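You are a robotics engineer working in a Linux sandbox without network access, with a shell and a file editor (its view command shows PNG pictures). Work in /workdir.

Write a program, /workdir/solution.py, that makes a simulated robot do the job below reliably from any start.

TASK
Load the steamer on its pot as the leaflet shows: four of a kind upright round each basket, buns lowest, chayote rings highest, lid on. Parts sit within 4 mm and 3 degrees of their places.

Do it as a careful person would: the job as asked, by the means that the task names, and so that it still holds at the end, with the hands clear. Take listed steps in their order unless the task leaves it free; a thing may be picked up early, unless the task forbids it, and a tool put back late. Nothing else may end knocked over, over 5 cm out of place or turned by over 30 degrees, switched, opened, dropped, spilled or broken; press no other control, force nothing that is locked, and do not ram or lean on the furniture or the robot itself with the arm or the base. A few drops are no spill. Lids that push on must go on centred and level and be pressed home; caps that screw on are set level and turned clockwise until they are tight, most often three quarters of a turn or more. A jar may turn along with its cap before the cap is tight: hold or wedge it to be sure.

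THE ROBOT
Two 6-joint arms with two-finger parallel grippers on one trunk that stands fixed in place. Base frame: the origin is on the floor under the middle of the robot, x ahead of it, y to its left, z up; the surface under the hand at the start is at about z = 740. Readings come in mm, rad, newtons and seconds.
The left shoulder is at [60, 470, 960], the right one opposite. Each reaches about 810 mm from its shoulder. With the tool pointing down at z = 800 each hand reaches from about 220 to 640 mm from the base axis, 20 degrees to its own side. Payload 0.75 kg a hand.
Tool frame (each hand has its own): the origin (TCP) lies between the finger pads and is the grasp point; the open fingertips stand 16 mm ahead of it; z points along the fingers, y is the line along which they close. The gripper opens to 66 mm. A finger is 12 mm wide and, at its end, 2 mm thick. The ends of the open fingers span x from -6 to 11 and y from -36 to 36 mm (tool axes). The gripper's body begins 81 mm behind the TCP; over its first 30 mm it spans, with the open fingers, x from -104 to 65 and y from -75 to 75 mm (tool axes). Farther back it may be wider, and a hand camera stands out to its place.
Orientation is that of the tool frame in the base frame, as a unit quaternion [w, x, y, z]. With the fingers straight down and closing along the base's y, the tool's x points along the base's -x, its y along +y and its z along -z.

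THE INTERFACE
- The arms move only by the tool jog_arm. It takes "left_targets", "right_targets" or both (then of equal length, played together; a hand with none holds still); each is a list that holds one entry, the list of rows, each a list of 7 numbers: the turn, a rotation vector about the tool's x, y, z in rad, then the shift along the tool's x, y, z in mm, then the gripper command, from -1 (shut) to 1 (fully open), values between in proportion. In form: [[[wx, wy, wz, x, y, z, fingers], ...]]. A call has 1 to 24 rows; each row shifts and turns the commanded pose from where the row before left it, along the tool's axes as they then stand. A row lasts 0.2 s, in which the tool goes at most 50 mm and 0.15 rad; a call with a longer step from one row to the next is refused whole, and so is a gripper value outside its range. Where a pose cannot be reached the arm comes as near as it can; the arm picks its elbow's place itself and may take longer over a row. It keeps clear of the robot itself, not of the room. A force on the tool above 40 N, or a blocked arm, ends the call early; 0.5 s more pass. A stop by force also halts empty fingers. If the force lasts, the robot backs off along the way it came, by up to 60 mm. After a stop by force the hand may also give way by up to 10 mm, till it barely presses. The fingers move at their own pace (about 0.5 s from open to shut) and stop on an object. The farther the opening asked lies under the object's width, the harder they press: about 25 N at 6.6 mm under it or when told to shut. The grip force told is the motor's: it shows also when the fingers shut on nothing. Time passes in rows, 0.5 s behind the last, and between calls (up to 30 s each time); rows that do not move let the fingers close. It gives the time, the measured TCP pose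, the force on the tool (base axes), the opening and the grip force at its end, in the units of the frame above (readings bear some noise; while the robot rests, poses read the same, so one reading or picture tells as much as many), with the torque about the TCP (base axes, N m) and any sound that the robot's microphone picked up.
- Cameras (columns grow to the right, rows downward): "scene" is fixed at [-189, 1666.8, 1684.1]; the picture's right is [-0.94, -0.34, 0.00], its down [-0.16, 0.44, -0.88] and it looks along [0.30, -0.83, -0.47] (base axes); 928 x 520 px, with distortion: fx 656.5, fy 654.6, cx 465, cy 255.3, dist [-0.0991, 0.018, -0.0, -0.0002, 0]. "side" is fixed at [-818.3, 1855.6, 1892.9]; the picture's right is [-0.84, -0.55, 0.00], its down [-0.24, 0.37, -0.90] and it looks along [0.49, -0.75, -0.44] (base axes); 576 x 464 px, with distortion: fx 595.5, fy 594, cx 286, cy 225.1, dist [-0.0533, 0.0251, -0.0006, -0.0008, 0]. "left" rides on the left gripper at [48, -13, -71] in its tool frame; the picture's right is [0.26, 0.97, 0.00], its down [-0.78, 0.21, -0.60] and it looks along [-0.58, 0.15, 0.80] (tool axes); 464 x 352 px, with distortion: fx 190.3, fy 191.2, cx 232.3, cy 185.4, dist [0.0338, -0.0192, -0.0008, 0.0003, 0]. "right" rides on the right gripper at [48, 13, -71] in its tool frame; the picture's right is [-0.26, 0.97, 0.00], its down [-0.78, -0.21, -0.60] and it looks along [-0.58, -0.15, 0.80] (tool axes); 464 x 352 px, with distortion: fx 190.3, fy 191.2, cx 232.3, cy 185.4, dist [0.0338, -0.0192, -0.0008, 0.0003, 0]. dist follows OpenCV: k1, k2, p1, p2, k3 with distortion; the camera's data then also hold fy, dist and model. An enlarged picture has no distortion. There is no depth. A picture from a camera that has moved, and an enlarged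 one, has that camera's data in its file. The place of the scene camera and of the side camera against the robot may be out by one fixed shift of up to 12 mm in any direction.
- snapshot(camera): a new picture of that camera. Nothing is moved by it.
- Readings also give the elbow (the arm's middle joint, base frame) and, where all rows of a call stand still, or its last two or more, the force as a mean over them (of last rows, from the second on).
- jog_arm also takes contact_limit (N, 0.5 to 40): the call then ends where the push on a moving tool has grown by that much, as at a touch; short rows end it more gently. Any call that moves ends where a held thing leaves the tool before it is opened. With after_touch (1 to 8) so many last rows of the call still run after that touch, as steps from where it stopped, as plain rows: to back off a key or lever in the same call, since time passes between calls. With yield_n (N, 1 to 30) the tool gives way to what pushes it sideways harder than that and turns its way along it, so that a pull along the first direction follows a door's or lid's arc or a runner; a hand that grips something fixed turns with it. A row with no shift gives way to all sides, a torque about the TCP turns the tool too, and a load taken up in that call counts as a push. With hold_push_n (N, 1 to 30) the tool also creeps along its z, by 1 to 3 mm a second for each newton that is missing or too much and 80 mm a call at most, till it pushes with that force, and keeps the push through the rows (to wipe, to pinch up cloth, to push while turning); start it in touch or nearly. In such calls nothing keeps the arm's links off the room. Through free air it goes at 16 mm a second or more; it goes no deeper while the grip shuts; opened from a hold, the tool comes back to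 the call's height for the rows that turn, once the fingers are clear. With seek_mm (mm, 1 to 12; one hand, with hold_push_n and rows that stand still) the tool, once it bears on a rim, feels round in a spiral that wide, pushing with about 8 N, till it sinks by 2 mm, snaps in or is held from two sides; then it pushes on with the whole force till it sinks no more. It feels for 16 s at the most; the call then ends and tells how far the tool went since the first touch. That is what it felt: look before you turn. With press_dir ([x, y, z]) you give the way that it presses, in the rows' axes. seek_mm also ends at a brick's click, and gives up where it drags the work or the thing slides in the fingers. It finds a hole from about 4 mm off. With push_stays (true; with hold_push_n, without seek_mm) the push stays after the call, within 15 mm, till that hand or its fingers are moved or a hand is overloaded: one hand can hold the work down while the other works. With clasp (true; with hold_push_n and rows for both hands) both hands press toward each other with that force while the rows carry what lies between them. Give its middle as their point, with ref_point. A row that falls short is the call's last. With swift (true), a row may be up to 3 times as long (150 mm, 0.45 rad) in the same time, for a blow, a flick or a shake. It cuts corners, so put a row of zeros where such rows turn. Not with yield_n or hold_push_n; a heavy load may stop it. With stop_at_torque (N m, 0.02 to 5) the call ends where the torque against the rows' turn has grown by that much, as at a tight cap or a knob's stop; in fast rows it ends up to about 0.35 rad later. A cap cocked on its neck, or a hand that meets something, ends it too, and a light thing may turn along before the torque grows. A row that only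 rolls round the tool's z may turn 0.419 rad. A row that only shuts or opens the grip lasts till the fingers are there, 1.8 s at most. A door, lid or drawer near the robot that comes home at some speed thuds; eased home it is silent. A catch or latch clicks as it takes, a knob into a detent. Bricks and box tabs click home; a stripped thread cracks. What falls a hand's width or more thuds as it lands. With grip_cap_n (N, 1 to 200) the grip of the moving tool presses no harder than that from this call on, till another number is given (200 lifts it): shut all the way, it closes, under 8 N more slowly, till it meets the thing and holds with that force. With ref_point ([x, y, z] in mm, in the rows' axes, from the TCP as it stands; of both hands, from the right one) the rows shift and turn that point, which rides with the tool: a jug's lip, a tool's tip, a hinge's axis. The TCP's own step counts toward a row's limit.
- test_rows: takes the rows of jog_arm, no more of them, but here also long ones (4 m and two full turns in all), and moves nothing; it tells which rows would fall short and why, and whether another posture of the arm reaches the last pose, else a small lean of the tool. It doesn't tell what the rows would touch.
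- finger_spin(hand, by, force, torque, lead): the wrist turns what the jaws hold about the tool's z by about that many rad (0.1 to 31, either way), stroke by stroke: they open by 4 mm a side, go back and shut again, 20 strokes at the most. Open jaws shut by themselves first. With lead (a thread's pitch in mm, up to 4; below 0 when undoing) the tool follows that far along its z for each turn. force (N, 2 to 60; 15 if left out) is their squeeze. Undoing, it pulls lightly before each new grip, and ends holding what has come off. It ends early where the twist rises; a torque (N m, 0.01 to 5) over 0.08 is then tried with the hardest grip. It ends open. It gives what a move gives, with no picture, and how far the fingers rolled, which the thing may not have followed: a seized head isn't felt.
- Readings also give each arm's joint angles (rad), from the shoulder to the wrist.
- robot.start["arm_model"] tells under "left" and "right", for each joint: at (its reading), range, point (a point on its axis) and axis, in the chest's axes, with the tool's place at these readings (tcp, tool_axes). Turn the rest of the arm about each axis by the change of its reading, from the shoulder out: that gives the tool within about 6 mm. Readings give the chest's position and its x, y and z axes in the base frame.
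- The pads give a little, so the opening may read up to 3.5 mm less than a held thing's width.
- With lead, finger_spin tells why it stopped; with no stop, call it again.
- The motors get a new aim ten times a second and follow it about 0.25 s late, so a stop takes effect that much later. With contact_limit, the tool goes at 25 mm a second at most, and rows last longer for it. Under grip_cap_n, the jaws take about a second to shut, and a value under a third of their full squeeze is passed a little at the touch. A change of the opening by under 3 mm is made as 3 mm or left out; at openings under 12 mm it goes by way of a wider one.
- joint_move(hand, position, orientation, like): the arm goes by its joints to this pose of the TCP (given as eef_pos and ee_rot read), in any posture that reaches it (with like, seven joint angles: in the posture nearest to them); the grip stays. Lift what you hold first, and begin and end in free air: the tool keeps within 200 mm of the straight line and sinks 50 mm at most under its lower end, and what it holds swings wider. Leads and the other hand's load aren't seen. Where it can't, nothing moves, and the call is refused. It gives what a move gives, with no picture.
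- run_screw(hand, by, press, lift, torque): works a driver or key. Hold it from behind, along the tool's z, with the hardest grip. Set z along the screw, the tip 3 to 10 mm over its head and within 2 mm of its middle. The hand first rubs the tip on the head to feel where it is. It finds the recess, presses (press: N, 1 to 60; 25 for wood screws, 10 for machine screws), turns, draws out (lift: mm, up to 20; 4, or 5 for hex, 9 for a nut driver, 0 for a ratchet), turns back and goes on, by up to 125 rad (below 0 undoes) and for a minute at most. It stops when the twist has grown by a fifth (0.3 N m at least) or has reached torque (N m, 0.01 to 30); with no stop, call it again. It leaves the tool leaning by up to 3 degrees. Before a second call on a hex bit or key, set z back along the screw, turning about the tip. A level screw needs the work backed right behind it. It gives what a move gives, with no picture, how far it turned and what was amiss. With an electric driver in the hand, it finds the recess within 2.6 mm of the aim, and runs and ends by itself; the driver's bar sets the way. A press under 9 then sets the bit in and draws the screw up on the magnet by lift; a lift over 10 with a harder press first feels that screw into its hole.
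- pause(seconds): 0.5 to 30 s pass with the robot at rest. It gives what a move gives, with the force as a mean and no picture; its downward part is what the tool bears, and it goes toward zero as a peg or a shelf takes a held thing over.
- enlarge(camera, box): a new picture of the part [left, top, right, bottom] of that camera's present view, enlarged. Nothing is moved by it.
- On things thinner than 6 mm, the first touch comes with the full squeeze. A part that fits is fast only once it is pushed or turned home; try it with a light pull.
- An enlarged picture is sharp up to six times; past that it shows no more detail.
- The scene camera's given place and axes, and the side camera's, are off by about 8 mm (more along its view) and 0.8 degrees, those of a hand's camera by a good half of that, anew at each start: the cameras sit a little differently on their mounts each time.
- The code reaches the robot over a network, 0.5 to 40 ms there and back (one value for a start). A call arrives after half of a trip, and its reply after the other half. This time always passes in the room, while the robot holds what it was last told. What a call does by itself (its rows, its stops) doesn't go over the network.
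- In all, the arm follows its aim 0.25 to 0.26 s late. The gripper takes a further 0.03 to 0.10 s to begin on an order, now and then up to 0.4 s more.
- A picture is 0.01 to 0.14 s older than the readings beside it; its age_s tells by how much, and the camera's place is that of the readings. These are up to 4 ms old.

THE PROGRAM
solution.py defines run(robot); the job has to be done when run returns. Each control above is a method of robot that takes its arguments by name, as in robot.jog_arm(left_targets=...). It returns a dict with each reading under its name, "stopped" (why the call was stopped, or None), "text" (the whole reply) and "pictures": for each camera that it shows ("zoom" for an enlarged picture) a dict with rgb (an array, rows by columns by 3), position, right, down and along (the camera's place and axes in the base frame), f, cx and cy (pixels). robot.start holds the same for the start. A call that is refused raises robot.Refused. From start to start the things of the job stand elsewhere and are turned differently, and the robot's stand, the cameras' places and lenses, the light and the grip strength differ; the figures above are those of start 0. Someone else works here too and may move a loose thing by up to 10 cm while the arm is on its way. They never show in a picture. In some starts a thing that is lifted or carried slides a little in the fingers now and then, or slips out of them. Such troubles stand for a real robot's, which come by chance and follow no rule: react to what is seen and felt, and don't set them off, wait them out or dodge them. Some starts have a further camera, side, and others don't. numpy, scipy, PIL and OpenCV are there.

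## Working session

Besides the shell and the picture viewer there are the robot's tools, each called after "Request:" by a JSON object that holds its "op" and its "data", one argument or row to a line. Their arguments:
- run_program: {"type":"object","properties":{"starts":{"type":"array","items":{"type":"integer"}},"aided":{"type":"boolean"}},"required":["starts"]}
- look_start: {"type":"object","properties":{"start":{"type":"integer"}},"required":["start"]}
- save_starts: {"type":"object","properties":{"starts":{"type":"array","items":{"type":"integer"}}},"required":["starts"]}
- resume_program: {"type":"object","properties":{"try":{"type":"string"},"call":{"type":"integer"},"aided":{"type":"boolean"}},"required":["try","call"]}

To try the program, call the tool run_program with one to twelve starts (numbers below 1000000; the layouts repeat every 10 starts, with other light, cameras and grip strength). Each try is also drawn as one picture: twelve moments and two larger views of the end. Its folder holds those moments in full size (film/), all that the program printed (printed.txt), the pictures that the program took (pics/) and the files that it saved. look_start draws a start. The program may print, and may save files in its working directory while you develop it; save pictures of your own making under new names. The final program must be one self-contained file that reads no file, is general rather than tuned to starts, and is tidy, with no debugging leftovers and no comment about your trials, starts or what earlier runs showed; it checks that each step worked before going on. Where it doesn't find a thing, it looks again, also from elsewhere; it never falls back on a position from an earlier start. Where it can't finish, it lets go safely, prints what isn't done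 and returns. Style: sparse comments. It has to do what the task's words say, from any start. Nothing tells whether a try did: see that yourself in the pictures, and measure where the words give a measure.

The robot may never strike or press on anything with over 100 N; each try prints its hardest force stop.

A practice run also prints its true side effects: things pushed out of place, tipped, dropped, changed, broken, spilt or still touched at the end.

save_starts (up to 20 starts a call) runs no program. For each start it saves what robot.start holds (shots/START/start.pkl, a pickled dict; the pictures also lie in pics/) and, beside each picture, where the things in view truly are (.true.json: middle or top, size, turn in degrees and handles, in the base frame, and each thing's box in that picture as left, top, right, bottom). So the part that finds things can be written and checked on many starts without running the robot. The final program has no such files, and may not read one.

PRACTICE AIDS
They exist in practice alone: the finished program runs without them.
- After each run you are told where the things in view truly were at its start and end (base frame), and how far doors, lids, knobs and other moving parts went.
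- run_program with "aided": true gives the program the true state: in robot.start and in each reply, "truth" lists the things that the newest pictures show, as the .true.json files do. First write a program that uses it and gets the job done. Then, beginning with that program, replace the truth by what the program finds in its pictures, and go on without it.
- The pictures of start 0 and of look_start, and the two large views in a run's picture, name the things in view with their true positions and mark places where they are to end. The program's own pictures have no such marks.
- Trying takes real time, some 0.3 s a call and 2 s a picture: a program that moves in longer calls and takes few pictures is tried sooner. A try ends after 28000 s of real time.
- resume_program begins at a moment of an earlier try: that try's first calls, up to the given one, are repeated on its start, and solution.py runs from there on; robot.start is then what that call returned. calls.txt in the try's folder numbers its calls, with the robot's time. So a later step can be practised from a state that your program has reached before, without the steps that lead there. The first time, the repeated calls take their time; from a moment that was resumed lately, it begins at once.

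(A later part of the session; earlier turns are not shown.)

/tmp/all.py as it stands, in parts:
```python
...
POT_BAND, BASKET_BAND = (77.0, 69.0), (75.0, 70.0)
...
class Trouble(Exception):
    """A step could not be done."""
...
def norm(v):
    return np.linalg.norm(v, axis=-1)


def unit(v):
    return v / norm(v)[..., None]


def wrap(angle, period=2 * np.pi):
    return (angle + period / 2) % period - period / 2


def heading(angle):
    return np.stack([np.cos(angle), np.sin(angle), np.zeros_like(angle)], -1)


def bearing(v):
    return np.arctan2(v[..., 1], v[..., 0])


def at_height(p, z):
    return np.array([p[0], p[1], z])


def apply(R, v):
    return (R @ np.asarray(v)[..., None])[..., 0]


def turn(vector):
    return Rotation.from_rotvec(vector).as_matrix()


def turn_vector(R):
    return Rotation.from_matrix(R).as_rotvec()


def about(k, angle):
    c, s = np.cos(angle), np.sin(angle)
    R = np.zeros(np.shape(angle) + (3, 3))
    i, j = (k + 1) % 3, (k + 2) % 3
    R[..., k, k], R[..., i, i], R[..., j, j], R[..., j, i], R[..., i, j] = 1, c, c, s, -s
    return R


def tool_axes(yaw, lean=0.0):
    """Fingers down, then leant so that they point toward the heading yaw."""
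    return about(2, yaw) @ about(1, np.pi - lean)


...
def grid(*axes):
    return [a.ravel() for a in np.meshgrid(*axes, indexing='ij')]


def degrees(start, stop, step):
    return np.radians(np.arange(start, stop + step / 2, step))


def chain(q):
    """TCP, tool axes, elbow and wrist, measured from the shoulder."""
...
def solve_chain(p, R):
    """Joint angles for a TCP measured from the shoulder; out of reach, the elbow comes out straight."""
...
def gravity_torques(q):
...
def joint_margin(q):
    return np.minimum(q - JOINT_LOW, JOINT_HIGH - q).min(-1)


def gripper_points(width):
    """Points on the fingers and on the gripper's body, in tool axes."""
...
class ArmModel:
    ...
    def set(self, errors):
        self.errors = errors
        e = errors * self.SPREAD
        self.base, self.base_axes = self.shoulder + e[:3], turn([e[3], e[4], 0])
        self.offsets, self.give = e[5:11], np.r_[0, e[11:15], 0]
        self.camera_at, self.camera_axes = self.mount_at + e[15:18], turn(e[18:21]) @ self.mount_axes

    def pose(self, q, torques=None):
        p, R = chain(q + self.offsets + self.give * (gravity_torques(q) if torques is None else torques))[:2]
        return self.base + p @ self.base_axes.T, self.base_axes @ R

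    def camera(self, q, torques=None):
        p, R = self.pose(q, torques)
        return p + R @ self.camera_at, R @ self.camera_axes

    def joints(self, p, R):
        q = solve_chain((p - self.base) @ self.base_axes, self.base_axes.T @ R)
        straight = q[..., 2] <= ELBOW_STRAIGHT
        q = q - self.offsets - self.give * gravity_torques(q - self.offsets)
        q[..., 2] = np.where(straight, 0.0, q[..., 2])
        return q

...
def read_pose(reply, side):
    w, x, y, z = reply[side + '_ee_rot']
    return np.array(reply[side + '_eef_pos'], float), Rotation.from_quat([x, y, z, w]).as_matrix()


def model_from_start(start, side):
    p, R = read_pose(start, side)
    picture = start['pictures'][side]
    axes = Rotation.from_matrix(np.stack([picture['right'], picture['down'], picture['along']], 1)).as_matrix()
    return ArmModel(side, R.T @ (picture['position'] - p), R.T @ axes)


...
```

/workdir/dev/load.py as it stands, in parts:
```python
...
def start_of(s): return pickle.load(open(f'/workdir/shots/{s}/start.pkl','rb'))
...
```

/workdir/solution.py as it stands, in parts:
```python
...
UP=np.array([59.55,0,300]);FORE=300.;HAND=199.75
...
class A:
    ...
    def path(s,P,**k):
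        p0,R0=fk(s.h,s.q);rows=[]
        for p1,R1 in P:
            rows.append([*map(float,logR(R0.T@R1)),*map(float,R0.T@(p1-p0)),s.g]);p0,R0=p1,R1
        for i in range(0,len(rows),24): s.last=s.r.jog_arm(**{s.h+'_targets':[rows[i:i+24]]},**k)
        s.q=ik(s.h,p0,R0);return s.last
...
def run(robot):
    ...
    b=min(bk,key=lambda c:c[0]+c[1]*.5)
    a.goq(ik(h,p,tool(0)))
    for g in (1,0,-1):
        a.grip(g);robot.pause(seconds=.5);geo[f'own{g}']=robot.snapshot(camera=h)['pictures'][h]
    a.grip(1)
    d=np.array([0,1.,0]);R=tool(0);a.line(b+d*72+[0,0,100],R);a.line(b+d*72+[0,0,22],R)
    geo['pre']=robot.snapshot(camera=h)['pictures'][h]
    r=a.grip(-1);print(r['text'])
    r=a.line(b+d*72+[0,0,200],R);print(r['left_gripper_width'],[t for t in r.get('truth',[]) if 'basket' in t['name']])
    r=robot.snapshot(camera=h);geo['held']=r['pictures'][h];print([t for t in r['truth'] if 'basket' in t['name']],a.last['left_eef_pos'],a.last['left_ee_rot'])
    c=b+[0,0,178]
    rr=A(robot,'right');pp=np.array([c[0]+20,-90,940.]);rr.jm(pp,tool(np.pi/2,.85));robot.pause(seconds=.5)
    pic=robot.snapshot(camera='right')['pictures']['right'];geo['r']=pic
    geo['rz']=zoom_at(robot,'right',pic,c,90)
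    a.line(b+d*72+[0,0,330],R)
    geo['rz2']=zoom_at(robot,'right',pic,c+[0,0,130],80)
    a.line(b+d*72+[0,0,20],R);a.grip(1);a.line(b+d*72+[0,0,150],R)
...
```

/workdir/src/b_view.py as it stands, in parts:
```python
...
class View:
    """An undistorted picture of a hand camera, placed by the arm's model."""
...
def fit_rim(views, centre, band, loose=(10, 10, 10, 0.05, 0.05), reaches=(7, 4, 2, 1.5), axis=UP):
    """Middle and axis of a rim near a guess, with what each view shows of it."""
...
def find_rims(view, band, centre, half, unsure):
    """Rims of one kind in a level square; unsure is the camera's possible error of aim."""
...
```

View /workdir/v/a.png

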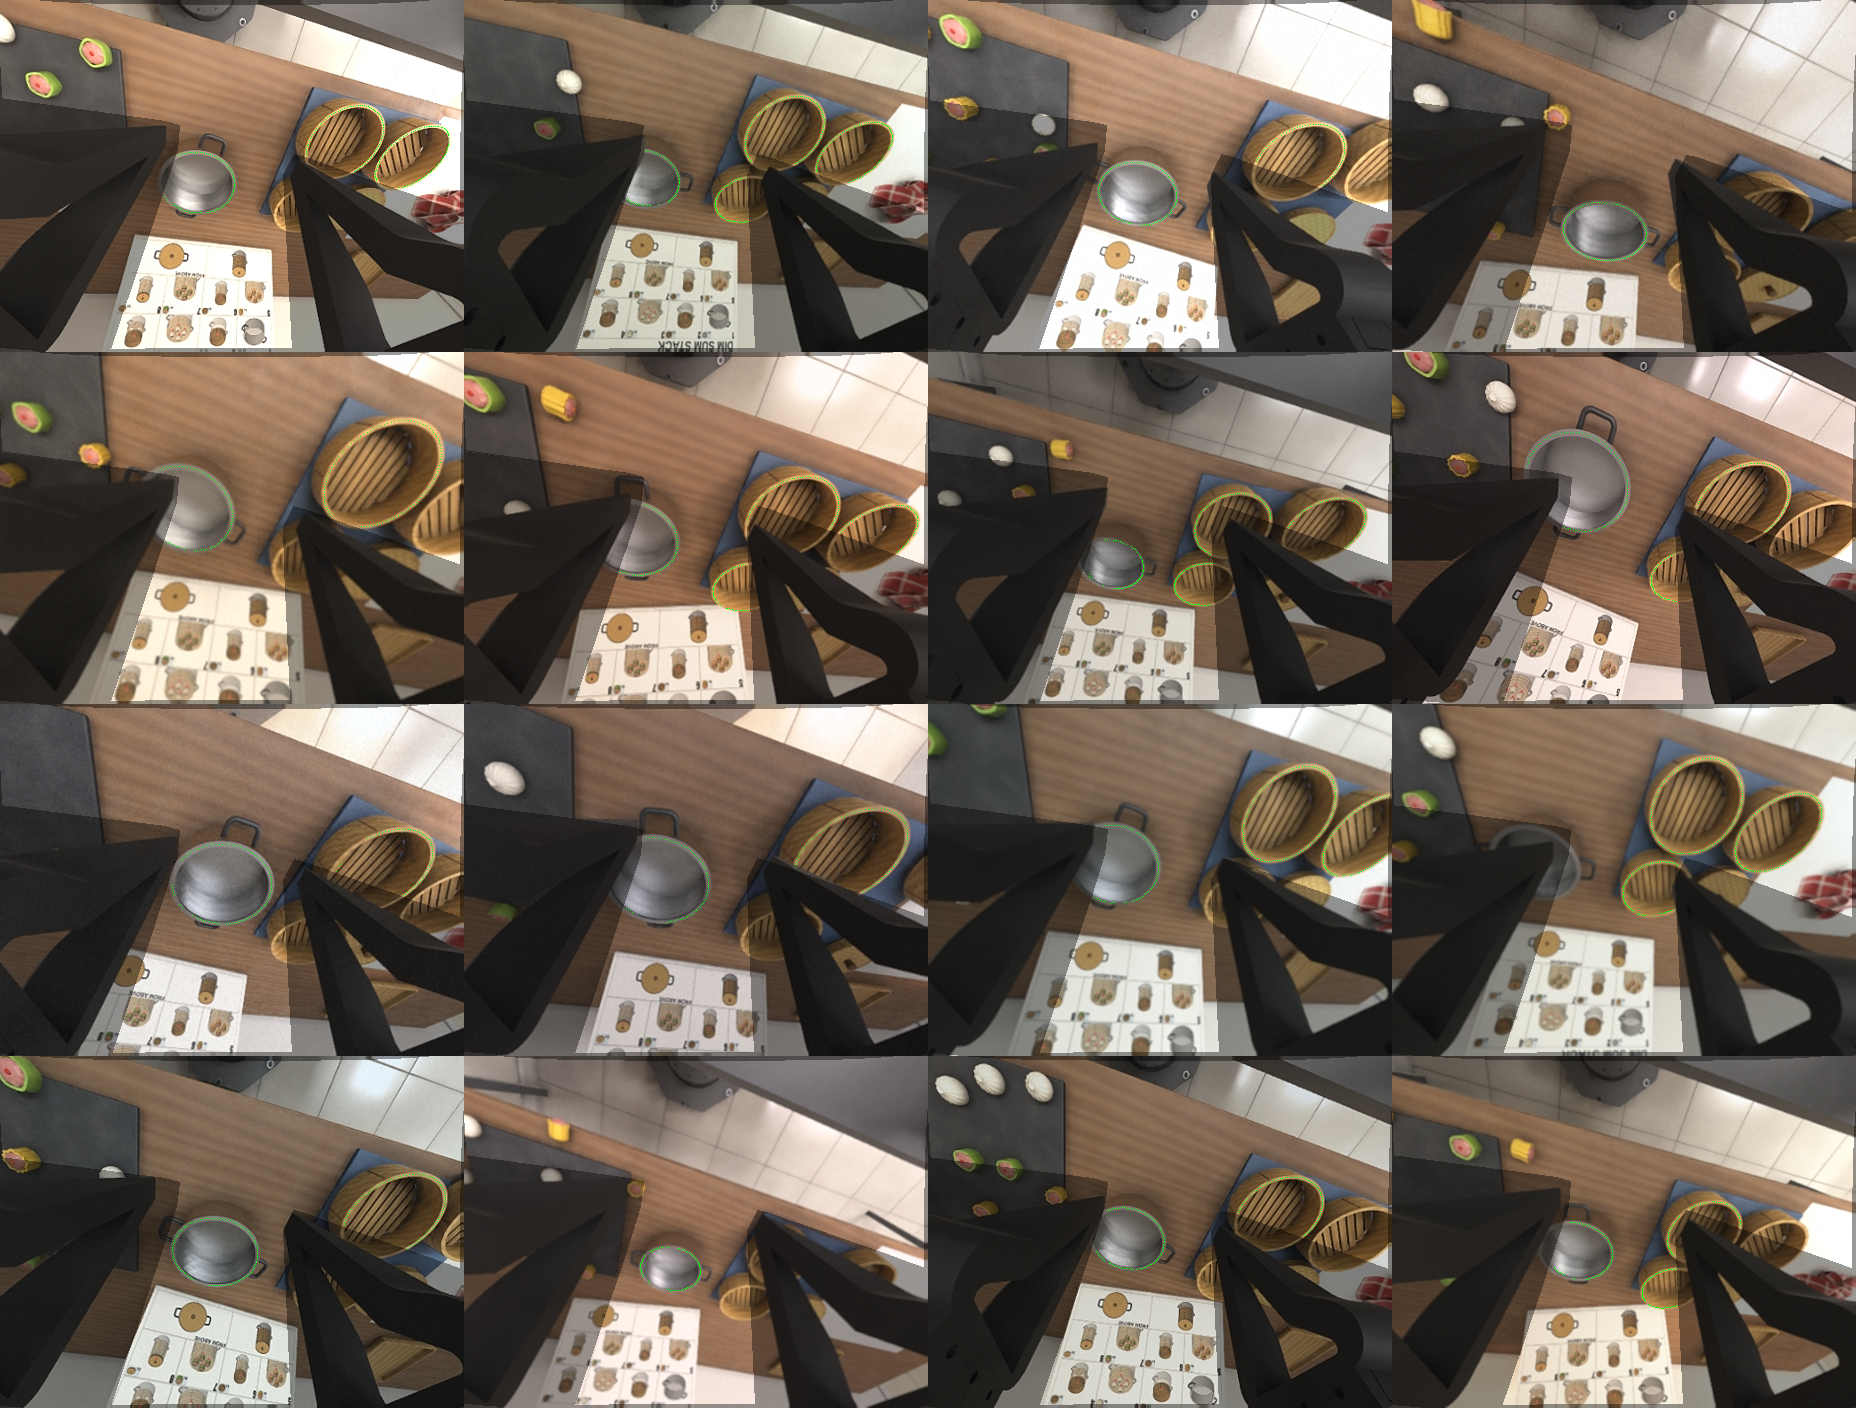

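```bash
cd /workdir/src && cat > d_calib.py <<'EOF'


# ---------------------------------------------------------------- calibration

@dataclass(eq=False)
class Mark:
    """A thing that stands still and is seen in several views."""
    kind: str
    at: np.ndarray
    loose: tuple
    sightings: list = field(default_factory=list)


def enter_sighting(marks, kind, sighting, loose, gate):
    known = [mark for mark in marks if mark.kind == kind and norm(mark.at - sighting.centre) < gate]
    if not known:
        marks.append(Mark(kind, sighting.centre, loose))
    min(known or marks[-1:], key=lambda mark: norm(mark.at - sighting.centre)).sightings.append(sighting)


def adjust(model, marks, finger_edges=None):
    """Fits the arm's errors and the marks' places to all sightings; gives the errors' covariance."""
    marks = [mark for mark in marks if mark.sightings]
    pairs = [(i, sighting) for i, mark in enumerate(marks) for sighting in mark.sightings]
    q = np.array([sighting.view.q for _, sighting in pairs])
    torques = gravity_torques(q)
    thinned = [slice(None, None, max(len(sighting.rays) // 30, 1)) for _, sighting in pairs]
    rays = np.concatenate([s.rays[part] for (_, s), part in zip(pairs, thinned)])
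    weights = np.concatenate([s.weights[part] for (_, s), part in zip(pairs, thinned)])
    which = np.concatenate([np.full(len(s.rays[part]), k) for k, ((_, s), part) in enumerate(zip(pairs, thinned))])
    owner = np.array([i for i, _ in pairs])[which]
    radius = np.array([s.radius for _, s in pairs])[which]
    rim, count = radius > 0, len(model.SPREAD)
    places, loose = np.array([mark.at for mark in marks]), np.array([mark.loose for mark in marks], float)

    def misses(x):
        model.set(x[:count])
        at, axes = model.camera(q, torques)
        ways, offsets = apply(axes[which], rays), (places + x[count:].reshape(-1, 3) * loose)[owner] - at[which]
        flat = ways[rim] * (offsets[rim, 2] / ways[rim, 2])[:, None] - offsets[rim]
        parts = [(norm(flat) - radius[rim]) * weights[rim] / 0.5,
                 (np.cross(unit(ways[~rim]), offsets[~rim]) * weights[~rim, None]).ravel()]
        return np.concatenate(parts + ([finger_edges(model)] if finger_edges else []))

    x = np.r_[model.errors, np.zeros(places.size)]
    for scale in (30.0, 8.0, 3.0, 1.5, 1.5):
        miss = misses(x)
        slopes = np.stack([(misses(x + step) - miss) / 1e-3 for step in 1e-3 * np.eye(len(x))], 1)
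        trust = 1 / (1 + (miss / scale) ** 2)
        normal = slopes.T @ (slopes * trust[:, None]) + np.eye(len(x))
        x = x - np.linalg.solve(normal, slopes.T @ (trust * miss) + x)
    miss = misses(x)
    for mark, place, move in zip(marks, places, x[count:].reshape(-1, 3) * loose):
        mark.at = place + move
    return np.linalg.inv(normal)[:count, :count], np.median(np.abs(miss))


def uncertainty(model, covariance, q):
    """Standard errors of the camera's aim and of the TCP's height in a posture."""
    errors, slopes = model.errors, []
    p, R = model.pose(q)
    for step in 1e-3 * np.eye(len(errors)):
        model.set(errors + step)
        moved, turned = model.pose(q)
        slopes.append(np.r_[turn_vector(turned @ R.T)[:2], (moved - p)[2]] / 1e-3)
    model.set(errors)
    variances = np.diag(np.array(slopes).T @ covariance @ np.array(slopes))
    return np.sqrt(variances[:2].sum()), np.sqrt(variances[2])
EOF
cat > /tmp/t3.py <<'EOF'
exec(open('/workdir/dev/load.py').read())
def cal(L,s,h,idx,fixed=False,verbose=True):
    m=model_from_start(start_of(s%20),h);marks=[];cov=np.eye(21);V=[]
    T=L[0]['pic']['truth']
    for i in idx:
        v=View(m,L[i]['pic']['pictures'][h],66);V.append(v);uns=min(2*uncertainty(m,cov,v.q)[0],.08);v.place(2+30*uns);n=0
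        for band,z,nm in((POT_BAND,810,'pot'),(BASKET_BAND,806,'basket')):
            for g in find_rims(v,band,np.array([450,250,z]),450,uns):
                enter_sighting(marks,nm,g,(100,100,.01),70);n+=1
        if marks: cov,med=adjust(m,marks)
    if verbose: print(s,'med %.2f'%med,[(k.kind[0],len(k.sightings)) for k in marks],'\n  e',np.round(m.errors*m.SPREAD*np.r_[1,1,1,[1000]*12,1,1,1,[1000]*3],1),'\n  sd',np.round(np.sqrt(np.diag(cov))*m.SPREAD*np.r_[1,1,1,[1000]*12,1,1,1,[1000]*3],1), uncertainty(m,cov,v.q))
    return m,marks,V
if __name__=='__main__':
  for s in (0,21):
    L=pickle.load(open(f'runs/008_start{s}/log.pkl','rb'));t0=time.time()
    M=[cal(L,s,'left',idx) for idx in (range(43,55),range(55,67),range(67,79),range(43,83))]
    print(time.time()-t0)
    pot=[t for t in L[0]['pic']['truth'] if 'pot' in t['name']][0]['centre']
    for P,R in ((np.array([*pot[:2],850.]),tool_axes(-.8,.3)),(np.array([*pot[:2],950.]),tool_axes(-.3,.5)),(np.array([pot[0]-160,pot[1],760.]),tool_axes(-1,.3)),(np.array([350,450,800.]),tool_axes(1,0))):
        q=M[-1][0].joints(P,R)
        print([np.round(m.pose(q)[0]-[k for k in mk if k.kind=='pot'][0].at-(M[-1][0].pose(q)[0]-[k for k in M[-1][1] if k.kind=='pot'][0].at),1) for m,mk,_ in M[:3]])
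    pickle.dump(M[-1][0].errors,open(f'/tmp/err{s}.pkl','wb'))
EOF
cd /workdir; python3 /tmp/t3.py
```

```text
0 med 0.33 [('b', 12), ('b', 11), ('b', 11), ('b', 2)] 
  e [ 1.3  1.1 -0.2  0.7 -6.4  2.  -0.4  8.5 -5.1 64.3 36.   0.6  1.2  4.7 -5.4 -1.5  2.  -0.9  1.3 -4.8  0.4] 
  sd [ 7.9  7.9  0.6  0.7  1.4 14.9  2.1  1.9  0.2  0.9  6.   0.2  0.6  2.   1.1  0.2  0.3  0.4  0.6  0.8  5.9] (np.float64(0.0042525002204603386), np.float64(0.3708344142472929))
0 med 0.33 [('b', 12), ('b', 12), ('b', 11), ('b', 4), ('p', 1)] 
  e [ 1.1  1.9  2.5  2.8 -7.9  1.9 19.  12.6 -5.1 63.8 31.8 -1.5 -3.1  1.5  0.5 -2.   2.3  1.1  2.8 -3.8  0.3] 
  sd [ 7.8  7.8  0.6  0.8  1.  14.8  2.4  2.   0.3  0.9  6.   0.2  0.6  2.   1.5  0.2  0.3  0.5  0.5  0.6  5.9] (np.float64(0.003256083685486633), np.float64(0.4100262448026446))
0 med 0.25 [('b', 12), ('b', 12), ('b', 9), ('p', 3)] 
  e [ 2.1  1.1  2.6  3.2 -4.5  1.3 13.3 12.7 -5.8 64.4 29.5 -1.2 -2.8 -1.   2.9 -2.3  2.3  1.2  2.6 -3.2  0.2] 
  sd [ 7.9  7.9  0.6  0.9  1.5 14.9  3.1  2.7  0.3  1.   6.   0.2  0.8  2.2  1.7  0.2  0.3  0.4  0.6  0.7  5.9] (np.float64(0.0013302421428716398), np.float64(0.47034277498696925))
0 med 0.33 [('b', 40), ('b', 35), ('b', 39), ('b', 8), ('p', 6)] 
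  e [ 4.9  8.1  0.5  2.8 -6.6  9.2 10.7 11.1 -5.5 64.3 30.4 -0.9 -1.7 -2.5 -4.6 -2.1  2.  -0.   2.  -3.6  0.3] 
  sd [ 7.7  7.7  0.3  0.4  0.7 14.8  1.2  1.1  0.1  0.4  6.   0.1  0.4  1.1  0.7  0.1  0.3  0.2  0.3  0.3  5.9] (np.float64(0.002976713048714625), np.float64(0.2092339596668648))
25.19282031059265Traceback (most recent call last):
  File "/tmp/t3.py", line 21, in <module>
    print([np.round(m.pose(q)[0]-[k for k in mk if k.kind=='pot'][0].at-(M[-1][0].pose(q)[0]-[k for k in M[-1][1] if k.kind=='pot'][0].at),1) for m,mk,_ in M[:3]])
                                 ~~~~~~~~~~~~~~~~~~~~~~~~~~~~~~~~^^^
IndexError: list index out of range
```

```bash
cd /workdir; cat > /tmp/t3.py <<'EOF'
exec(open('/workdir/dev/load.py').read())
SC=np.r_[1,1,1,[1000]*12,1,1,1,[1000]*3]
def cal(L,s,h,idx,fixed=False,verbose=True,T=None):
    m=model_from_start(start_of(s%20),h);marks=[];cov=np.eye(21);V=[]
    T=T or L[0]['pic']['truth']
    for i in idx:
        v=View(m,L[i]['pic']['pictures'][h],66);V.append(v);uns=min(2*uncertainty(m,cov,v.q)[0],.08);v.place(2+30*uns);n=0
        for band,z,nm in((POT_BAND,810,'pot'),(BASKET_BAND,806,'basket')):
            for g in find_rims(v,band,np.array([450,250,z]),450,uns):
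                if min(norm(g.centre[:2]-t['centre'][:2]) for t in T if nm in t['name'])<70: enter_sighting(marks,nm,g,(100,100,.01),70);n+=1
        if marks and len(V)<6: cov,med=adjust(m,marks)
    if fixed:
        for k in marks:
            t=min((t for t in T if k.kind in t['name']),key=lambda t:norm(k.at[:2]-t['centre'][:2]));k.at[:2]=t['centre'][:2];k.loose=(.3,.3,.01)
    for _ in range(2): cov,med=adjust(m,marks)
    for v in V: v.place()
    if verbose: print(s,'med %.2f'%med,[(k.kind[0],len(k.sightings)) for k in marks],'\n  e',np.round(m.errors*m.SPREAD*SC,1))
    return m,marks,V
if __name__=='__main__':
  for s in (0,21):
    L=pickle.load(open(f'runs/008_start{s}/log.pkl','rb'));t0=time.time()
    M=[cal(L,s,'left',idx,True) for idx in (range(43,55),range(55,67),range(67,79),range(43,83))]
    pot=[t for t in L[0]['pic']['truth'] if 'pot' in t['name']][0]['centre']
    for P,R in ((np.array([*pot[:2],850.]),tool_axes(-.8,.3)),(np.array([*pot[:2],950.]),tool_axes(-.3,.5)),(np.array([pot[0]-160,pot[1],760.]),tool_axes(-1,.3)),(np.array([350,450,800.]),tool_axes(1,0))):
        q=M[-1][0].joints(P,R)
        print([np.round(m.pose(q)[0]-M[-1][0].pose(q)[0],1) for m,mk,_ in M[:3]])
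    m,marks,V=M[-1]
    for dr in (-.6,-.3,0,.3,.6):
        for k in marks:
            for g in k.sightings: g.radius=(72.5+dr if k.kind=='basket' else 73+dr)
        cov,med=adjust(m,marks);print(dr,'%.3f'%med,np.round(m.errors*m.SPREAD*SC,1)[[2,15,16,17]])
    for k in marks:
        for g in k.sightings: g.radius=(72.5 if k.kind=='basket' else 73)
    adjust(m,marks);adjust(m,marks)
    for v in V: v.place()
    for k in marks:
        f=[fit_rim([g.view],k.at,POT_BAND if k.kind=='pot' else BASKET_BAND,(10,10,10,1e-4,1e-4),(3,2,1.5)) for g in k.sightings];e=np.array([x[0]-k.at for x in f if x]);print(k.kind,e.mean(0),e.std(0))
    pickle.dump((m,marks,V),open(f'/tmp/cal{s}.pkl','wb'))
EOF
python3 /tmp/t3.py
```

```text
0 med 0.31 [('b', 12), ('b', 11), ('b', 10)] 
  e [15.4 -1.5 -0.1  0.5 -5.5  4.9  0.7  9.5 -5.  64.3 35.2  0.4  0.6  3.1 -5.5 -1.5  1.9 -0.9  1.1 -4.8  0.4]
0 med 0.29 [('b', 12), ('b', 12), ('b', 11), ('p', 1)] 
  e [13.  -0.2  3.1  2.1 -7.9  2.9 20.  10.5 -5.  63.8 31.8 -1.4 -2.5  3.7  1.1 -2.1  2.4  1.4  3.1 -3.4  0.3]
0 med 0.25 [('b', 12), ('b', 12), ('b', 9), ('p', 3)] 
  e [13.5  1.2  2.6  3.4 -4.9 -1.7 13.8 12.9 -5.8 64.4 29.5 -1.2 -2.9 -0.9  2.8 -2.3  2.3  1.2  2.6 -3.1  0.2]
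0 med 0.30 [('b', 40), ('b', 34), ('b', 38), ('p', 5)] 
  e [13.7  0.6  0.9  1.9 -6.3  0.6 11.8  9.6 -5.4 64.2 30.7 -0.9 -1.4 -1.3 -4.3 -2.   1.9  0.1  1.7 -3.8  0.3]
[array([ 1.9,  0.8, -2.3]), array([ 0.6, -0.1,  1.3]), array([-1.2, -0.3,  1.1])]
[array([ 2.1,  0.9, -2.4]), array([ 0.5, -0.4,  1.4]), array([-1. , -0.3,  1.2])]
[array([ 2.5, -0.1, -0.5]), array([0.3, 0.1, 0.7]), array([-1.6,  0.6,  0.6])]
[array([ 0.8, -1.1, -0.2]), array([-0.7, -0.1,  1.2]), array([-0.8,  0.2,  1. ])]
-0.6 0.293 [ 0.6 -2.4  2.   1.7]
-0.3 0.287 [ 0.6 -2.3  2.   0.8]
0 0.299 [ 0.8 -2.1  1.9  0. ]
0.3 0.339 [ 1.1 -1.9  1.9 -0.6]
0.6 0.382 [ 1.4 -1.6  1.8 -1.3]
basket [-0.06 -0.01 -0.25] [0.25 0.29 0.35]
basket [-0.    0.05 -0.18] [0.19 0.41 0.66]
basket [ 0.39  0.04 -0.43] [1.26 0.46 1.11]
pot [0.76 8.96 5.65] [1.31 9.71 6.04]
21 med 0.26 [('p', 2), ('b', 12), ('b', 12), ('b', 12)] 
  e [  2.6  -1.3  -0.7   6.4  -0.4 -17.4   8.7   0.6  51.3  27.7  40.6  -0.7  -3.9  -4.    2.1   3.4  -0.5  -8.1   4.7  -0.5   0.5]
21 med 0.26 [('b', 12), ('b', 11), ('b', 11), ('p', 3)] 
  e [  2.1  -2.2  -0.5   6.4  -0.8 -14.2   8.   -2.1  51.2  26.   42.1  -0.3  -2.8  -5.    0.2   3.8  -0.6  -7.9   3.8  -1.9   0.6]
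21 med 0.26 [('b', 12), ('b', 11), ('b', 12), ('p', 1)] 
  e [  2.9  -1.2   0.6   4.9  -3.9 -18.2  16.7  -7.9  51.4  25.2  38.6  -1.1  -0.9   0.7  -3.3   3.3  -0.7  -7.7   4.1  -0.6   0.5]
21 med 0.29 [('p', 7), ('b', 38), ('b', 39), ('b', 40)] 
  e [  2.4  -1.6  -1.    6.7   0.5 -16.1   8.9  -0.6  51.3  26.8  41.4  -0.7  -3.5  -7.3  -1.2   3.6  -0.6  -8.5   3.7  -1.2   0.6]
[array([-0.4, -0.1,  1. ]), array([ 0.4,  0.5, -0.6]), array([-0.3, -0.2,  0.9])]
[array([-0.5, -0.1,  1. ]), array([ 0.4,  0.3, -0.6]), array([-0.7, -0.6,  0.6])]
[array([-0.3,  0.1,  0.7]), array([ 0.6,  0.2, -0.1]), array([ 0.2, -0. ,  1.1])]
[array([ 0.1, -0.1,  0.6]), array([ 0.1, -0.1,  0.7]), array([ 1.4, -0.5,  1.4])]
-0.6 0.265 [-1.4  2.9 -0.4 -6.8]
-0.3 0.264 [-1.3  3.1 -0.5 -7.8]
0 0.286 [-1.   3.5 -0.6 -8.6]
0.3 0.320 [-0.7  4.  -0.8 -9.3]
0.6 0.364 [ -0.4   4.4  -0.9 -10.1]
pot [-1.47  3.65  2.57] [2.68 3.97 2.38]
basket [ 0.51 -0.02 -0.51] [1.34 0.78 1.16]
basket [-0.09  0.31 -0.55] [0.37 0.45 1.11]
basket [-0.04 -0.34 -0.4 ] [0.26 1.79 0.87]
```

```bash
cd /workdir/src && cat > e_arm.py <<'EOF'


# ---------------------------------------------------------------- room and paths

@dataclass
class Post:
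    """An upright cylinder with its top at top[2]; hollow down to floor if it has a bore."""
    top: np.ndarray
    radius: float
    bore: float = 0.0
    floor: float = 0.0


def clearance(points, posts, ground=TABLE):
    """Least distance to the posts and the ground, over the last axis of points but one."""
    x, y, z = points[..., 0], points[..., 1], points[..., 2]
    least = (z - ground).min(-1)
    for post in posts:
        r, above = np.hypot(x - post.top[0], y - post.top[1]), z - post.top[2]
        side = np.maximum(r - post.radius, post.bore - r) if post.bore else r - post.radius
        gap = np.where((side > 0) & (above > 0), np.hypot(side, above), np.maximum(side, above))
        if post.bore:
            gap = np.minimum(gap, np.where(r < post.radius, z - post.floor, np.inf))
        least = np.minimum(least, gap.min(-1))
    return least


def carried(p, R, points):
    return p[..., None, :] + points @ np.swapaxes(R, -1, -2)


def to_stance(shoulder, p, R):
    """A pose as the wrist's reach, bearing and height and the hand's yaw, lean and roll."""
    wrist = p - HAND * R[:, 2] - shoulder
    yaw, lean = bearing(-R[:, 0]), np.arcsin(-R[2, 0])
    rest = tool_axes(yaw, lean).T @ R
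    return np.array([norm(wrist[:2]), bearing(wrist), wrist[2], wrap(yaw - bearing(wrist)), lean,
                     np.arctan2(rest[2, 1], rest[1, 1])])


def from_stance(shoulder, s):
    R = tool_axes(s[..., 1] + s[..., 3], s[..., 4]) @ about(0, s[..., 5])
    return shoulder + s[..., :1] * heading(s[..., 1]) + s[..., 2:3] * UP + HAND * R[..., 2], R


def polyline(corners, count):
    corners = np.array(corners)
    steps = np.linspace(0, len(corners) - 1, count * (len(corners) - 1) + 1)
    return np.stack([np.interp(steps, np.arange(len(corners)), column) for column in corners.T], -1)


# ---------------------------------------------------------------- arms

class Arm:
    """Moves one hand to true poses, making up for sag and friction in its joints."""

    def __init__(self, robot, side):
        self.robot, self.side = robot, side
        self.model = model_from_start(robot.start, side)
        self.shoulder = SHOULDER[side]
        self.trim = np.zeros((2, 6))
        self.fingers = 1.0
        self.load = np.zeros((0, 3))
        self.note(robot.start)
        self.aim = None

    def note(self, reply):
        p, R = read_pose(reply, self.side)
        self.q = solve_chain(p - self.shoulder, R)
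        self.width = reply[self.side + '_gripper_width']
        self.reply = reply

    def pose(self):
        return self.model.pose(self.q)

    def reaches(self, p, R, margin=0.0):
        return joint_margin(self.model.joints(p, R)) > margin

    def lags(self, q):
        """How far the aim has to lead the joints to move them down and to move them up."""
        t = gravity_torques(q)
        sag = (np.array([0, 4, 11, 0, -2, 0]) + np.array([0, 2.2, 0, 13, 10, 0]) * t) / 1000
        band = (np.array([5.5, 2, 8.5, 2, 2.5, 5.5]) + np.array([0, 1.6, 0, 0, 0, 0]) * np.abs(t)) / 1000
        return -sag - band + self.trim[0], -sag + band + self.trim[1]

    def reset_aim(self):
        """Gives the arm a known aim where it stands; jogs only ever add to the last one."""
        self.aim = self.q + np.mean(self.lags(self.q), 0)
        self.aim[2] = max(self.aim[2], ELBOW_STRAIGHT + 0.15)
        p, R = chain(self.aim)[:2]
        x, y, z, w = Rotation.from_matrix(R).as_quat().tolist()
        self.note(self.robot.joint_move(hand=self.side, position=(p + self.shoulder).tolist(), orientation=[w, x, y, z]))

    def jog(self, aims, **options):
        rows, last = [], self.aim
        for aim in aims:
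            parts = 1
            while True:
                p, R = chain(np.linspace(last, aim, parts + 1))[:2]
                back = np.swapaxes(R[:-1], 1, 2)
                turns, shifts = turn_vector(back @ R[1:]), apply(back, np.diff(p, axis=0))
                if norm(turns).max() < 0.147 and norm(shifts).max() < 49:
                    break
                parts += 1
            rows += np.c_[turns, shifts, np.full(parts, self.fingers)].tolist()
            last = aim
        for i in range(0, len(rows), 24):
            self.note(self.robot.jog_arm(**{self.side + '_targets': [rows[i:i + 24]]}, **options))
            if self.reply['stopped']:
                self.aim = None
                raise Trouble(f'the {self.side} arm was stopped: {self.reply["stopped"]}')
        self.aim = last

    def follow(self, path):
        """Takes the joints through path, a row for each of its points."""
        if self.aim is None:
            self.reset_aim()
        begin = self.q
        low, high = self.lags(np.vstack([begin, path]))
        play = np.clip((self.aim - begin - low[0]) / (high[0] - low[0]), 0, 1)
        rest = self.aim - begin - low[0] - play * (high[0] - low[0])
        aims, last, ways = [], begin, np.zeros(6)
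        for i, q in enumerate(path, 1):
            play = np.clip(play + (q - last) / 6e-4, 0, 1)
            aims.append(q + low[i] + play * (high[i] - low[i]) + rest * (q == begin))
            ways, last = np.where(np.abs(q - last) > 1e-5, np.sign(q - last), ways), q
        self.jog(aims + aims[-1:])
        lead = self.aim - self.q
        low, high = self.lags(self.q)
        moved = (self.q - begin) * ways > 1e-3
        self.trim[0] += np.where((moved & (ways < 0)) | (lead < low), lead - low, 0)
        self.trim[1] += np.where((moved & (ways > 0)) | (lead > high), lead - high, 0)
        self.trim = self.trim.clip(-0.025, 0.025)
        self.trim[1] = np.maximum(self.trim[1], self.trim[0] - 0.003)

    def glide(self, p, R, speed):
        """Follows close-set poses with a gentle start and stop; speed is a share of the fastest."""
        q = self.model.joints(p, R)
        q[0] = self.q
        if q[1:, 2].min() < ELBOW_STRAIGHT + 0.1 or np.abs(np.diff(q, axis=0)).max() > 0.6:
            raise Trouble(f'the {self.side} arm cannot follow its path')
        turns = norm(turn_vector(np.swapaxes(R[:-1], 1, 2) @ R[1:]))
        costs = np.max([norm(np.diff(p, axis=0)) / 42, turns / 0.125, np.abs(np.diff(q, axis=0)).max(1) / 0.16], 0)
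        clock = np.r_[0, np.cumsum(costs / speed + 1e-9)]
        pieces = int(np.ceil(clock[-1] / 19))
        count = int(np.ceil(clock[-1] / pieces)) + 2
        steps = np.minimum(np.minimum(np.arange(1, count + 1), np.arange(count, 0, -1)) / 3, 1)
        for piece in range(pieces):
            times = (piece + np.cumsum(steps) / steps.sum()) * clock[-1] / pieces
            self.follow(np.stack([np.interp(times, clock, joint) for joint in q.T], -1))

    def line(self, p, R, speed=0.3):
        p0, R0 = self.pose()
        share = np.linspace(0, 1, 21)[:, None]
        self.glide(p0 + share * (p - p0), R0 @ turn(share * turn_vector(R0.T @ R)), speed)

    def settle(self, p, R, within=0.6, point=FINGERTIP):
        """Nudges the joints until a point of the hand is where the pose wants it."""
        goal = self.model.joints(p, R)
        for _ in range(6):
            now, axes = self.pose()
            miss = norm(now + axes @ point - p - R @ point)
            if miss < within and norm(turn_vector(axes.T @ R)) < 0.008 or goal[2] < ELBOW_STRAIGHT + 0.1:
                break
            step = goal - self.q
            self.follow((self.q + np.where(np.abs(step) > np.array([5, 5, 7, 12, 12, 25]) * 1e-4, step, 0))[None])
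        return miss

    def body(self, p, R, width=None):
        """Points on the hand, its load and the forearm."""
        fingers, housing = gripper_points(self.width if width is None else width)
        _, _, elbow, wrist = chain(self.model.joints(p, R))
        forearm = self.shoulder - 35 * UP + np.stack([wrist + share * (elbow - wrist) for share in (0.2, 0.4, 0.6)], -2)
        return np.concatenate([carried(p, R, np.concatenate([fingers[::2], housing, self.load])), forearm], -2)

    def travel(self, p, R, posts, speed=1.0):
        """Goes to a pose, over or round the posts."""
        ends = [to_stance(self.shoulder, *pose) for pose in (self.pose(), (p, R))]

        def raised(stance, rise, back):
            height = min(stance[2] + rise, 340)
            reach = min(max(stance[0] - back, 250), np.sqrt(585 ** 2 - height ** 2))
            return np.r_[reach, stance[1], height, stance[3:]]

        top = max(ends[0][2], ends[1][2])
        routes = [ends] + [[ends[0], *(raised(end, top + rise - end[2], back) for end in ends), ends[1]]
                           for rise, back in sorted(itertools.product((0, 40, 80, 130, 190, 260), (0, 70, 160)), key=sum)]
        routes += [[ends[0], raised(ends[0], 0, back), *(raised(end, top + rise - end[2], back) for end in ends),
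                    raised(ends[1], 0, back), ends[1]] for rise in (0, 80, 190) for back in (70, 160)]
        best = (-np.inf, None)
        for route in routes:
            path = from_stance(self.shoulder, polyline(route, 20))
            margins = joint_margin(self.model.joints(*path))
            if margins.min() < min(margins[0], margins[-1], 0) - 0.08:
                continue
            gaps = clearance(self.body(*path), posts)
            gone = np.r_[0, np.cumsum(norm(np.diff(path[0], axis=0)))]
            wanted = np.minimum(25, np.minimum(gaps[0] + 0.1 * gone, gaps[-1] + 0.1 * (gone[-1] - gone)) - 2)
            best = max(best, ((gaps - wanted).min(), path), key=lambda found: found[0])
            if best[0] >= 0:
                break
        if best[0] < -8:
            raise Trouble(f'the {self.side} arm finds no free way')
        self.glide(*best[1], speed)

    def set_fingers(self, width, force=None):
        if self.aim is None:
            self.reset_aim()
        self.fingers = float(np.clip(width / 33 - 1, -1, 1))
        self.jog([self.aim], **({'grip_cap_n': force} if force else {}))

    def look(self):
        return View(self.model, self.robot.snapshot(camera=self.side)['pictures'][self.side], self.width)

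    def viewpoints(self, target, distances, leans, sight=(-0.3, 0.0, 0.954)):
        """Reachable poses whose camera has the target at the given place in the picture."""
        spin, lean, distance = grid(degrees(-180, 165, 15), leans, distances)
        R = tool_axes(bearing(target - self.shoulder) + spin, lean)
        p = target - apply(R, self.model.camera_at + distance[:, None] * np.array(sight))
        good = self.reaches(p, R, 0.05) & (p[:, 0] > 215)
        return p[good], R[good]
EOF
cat > /workdir/dev/spy.py <<'EOF'


import pickle as _pk, time as _tm
np.set_printoptions(precision=1, suppress=True, linewidth=200)
class Spy:
    def __init__(s, robot):
        s.r = robot; s.start = robot.start; s.Refused = robot.Refused; s.log = []; s.notes = []; s.truth = {}; s.t = 0
    def __getattr__(s, name):
        f = getattr(s.r, name)
        def call(**k):
            try: r = f(**k)
            except s.r.Refused as e:
                print('REFUSED', name, e); s.log.append((name, k, str(e))); raise
            keep = {a: b for a, b in r.items() if a not in ('text', 'pictures')}
            keep['pictures'] = {c: {**p, 'rgb': cv2.imencode('.png', p['rgb'])[1]} for c, p in r.get('pictures', {}).items()}
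            if r.get('stopped'): keep['text'] = r['text']
            s.t = r.get('t', s.t); s.log.append((name, k, keep)); s.last = r
            return r
        return call
    def save(s):
        _pk.dump(dict(start={k: v for k, v in s.start.items() if k != 'text'}, log=s.log, notes=s.notes), open('spy.pkl', 'wb'))
EOF
cat > /workdir/dev/exp1.py <<'EOF'

def run(robot):
    robot = Spy(robot)
    try: go(robot)
    finally: robot.save()

def spread(arm, poses, count, posts):
    p, R = poses
    ok = clearance(arm.body(p, R), posts) > 45
    p, R = p[ok], R[ok]
    q = arm.model.joints(p, R) * [2, 2, 1.5, 1.5, 1.5, .6]
    chosen = [int(norm(q - q.mean(0)).argmin())]
    while len(chosen) < count: chosen.append(int(norm(q[:, None] - q[chosen]).min(1).argmax()))
    tour = [chosen.pop(0)]
    while chosen: tour.append(chosen.pop(int(norm(q[chosen] - q[tour[-1]]).argmin())))
    return [(p[i], R[i]) for i in tour]

def go(robot):
    T = robot.start['truth']
    pot = np.array([t for t in T if 'pot' in t['name']][0]['centre']); pot[2] = 810
    bk = np.mean([t['centre'] for t in T if 'basket' in t['name']], 0); bk[2] = 806
    fd = np.mean([t['centre'] for t in T if 'small' not in t['name']], 0)
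    L, Rr = Arm(robot, 'left'), Arm(robot, 'right')
    posts = [Post(pot, 110), Post(bk, 220), Post(at_height(pot + [330, 0, 0], 1000), 150), Post(at_height(fd, 790), 300)]
    park = {a: (a.shoulder + [300, s * 60, 90], tool_axes(s * .2, 0.)) for a, s in ((L, 1), (Rr, -1))}
    Rr.travel(*park[Rr], posts)
    rng = np.random.default_rng(1)
    for a, other in ((L, bk), (Rr, fd)):
        for tg, n, ds in ((pot, 9, (190, 250, 310)), ((pot + other) / 2, 4, (300, 360)), (other, 7, (220, 280, 340))):
            for p, R in spread(a, a.viewpoints(tg, ds, degrees(-30, 40, 10)), n, posts):
                a.travel(p, R, posts); robot.notes.append(('view', a.side, len(robot.log))); a.look()
        for w in (33, 0, 66):
            a.set_fingers(w); robot.notes.append(('fing', a.side, len(robot.log), a.width)); v = a.look()
            robot.enlarge(camera=a.side, box=[132, 90, 332, 240])
        for k in range(10):
            while 1:
                yaw = bearing(pot - a.shoulder) + rng.uniform(-1, 1); R = tool_axes(yaw, rng.uniform(0, .8)); p = pot + [*rng.uniform(-60, 60, 2), rng.uniform(70, 150)]
                q = a.model.joints(p + 50 * UP, R)
                if joint_margin(q) > 0 and q[2] < (.7 if k % 2 else 1.2) and a.reaches(p, R): break
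            a.travel(p + 50 * UP, R, posts); out = [a.pose()[0] - p - 50 * UP]
            a.line(p + 15 * UP, R); out.append(a.pose()[0] - p - 15 * UP)
            a.line(p, R, .15); out.append(a.pose()[0] - p); n = len(robot.log)
            m = a.settle(p, R); out.append(a.pose()[0] - p)
            print(a.side[0], '%.2f' % a.q[2], *out, len(robot.log) - n, np.round(a.reply[a.side + '_ft_force']))
        a.travel(*park[a], posts)
        print(a.trim * 1000, robot.t)
EOF
cat > /workdir/dev/build.sh <<'EOF'
#!/bin/bash
cd /workdir; cat src/?_*.py > solution.py; for f in "$@"; do cat dev/$f.py >> solution.py; done; python3 -m py_compile solution.py && wc -l solution.py
EOF
chmod +x /workdir/dev/build.sh; /workdir/dev/build.sh spy exp1
```

```text
751 solution.py
```

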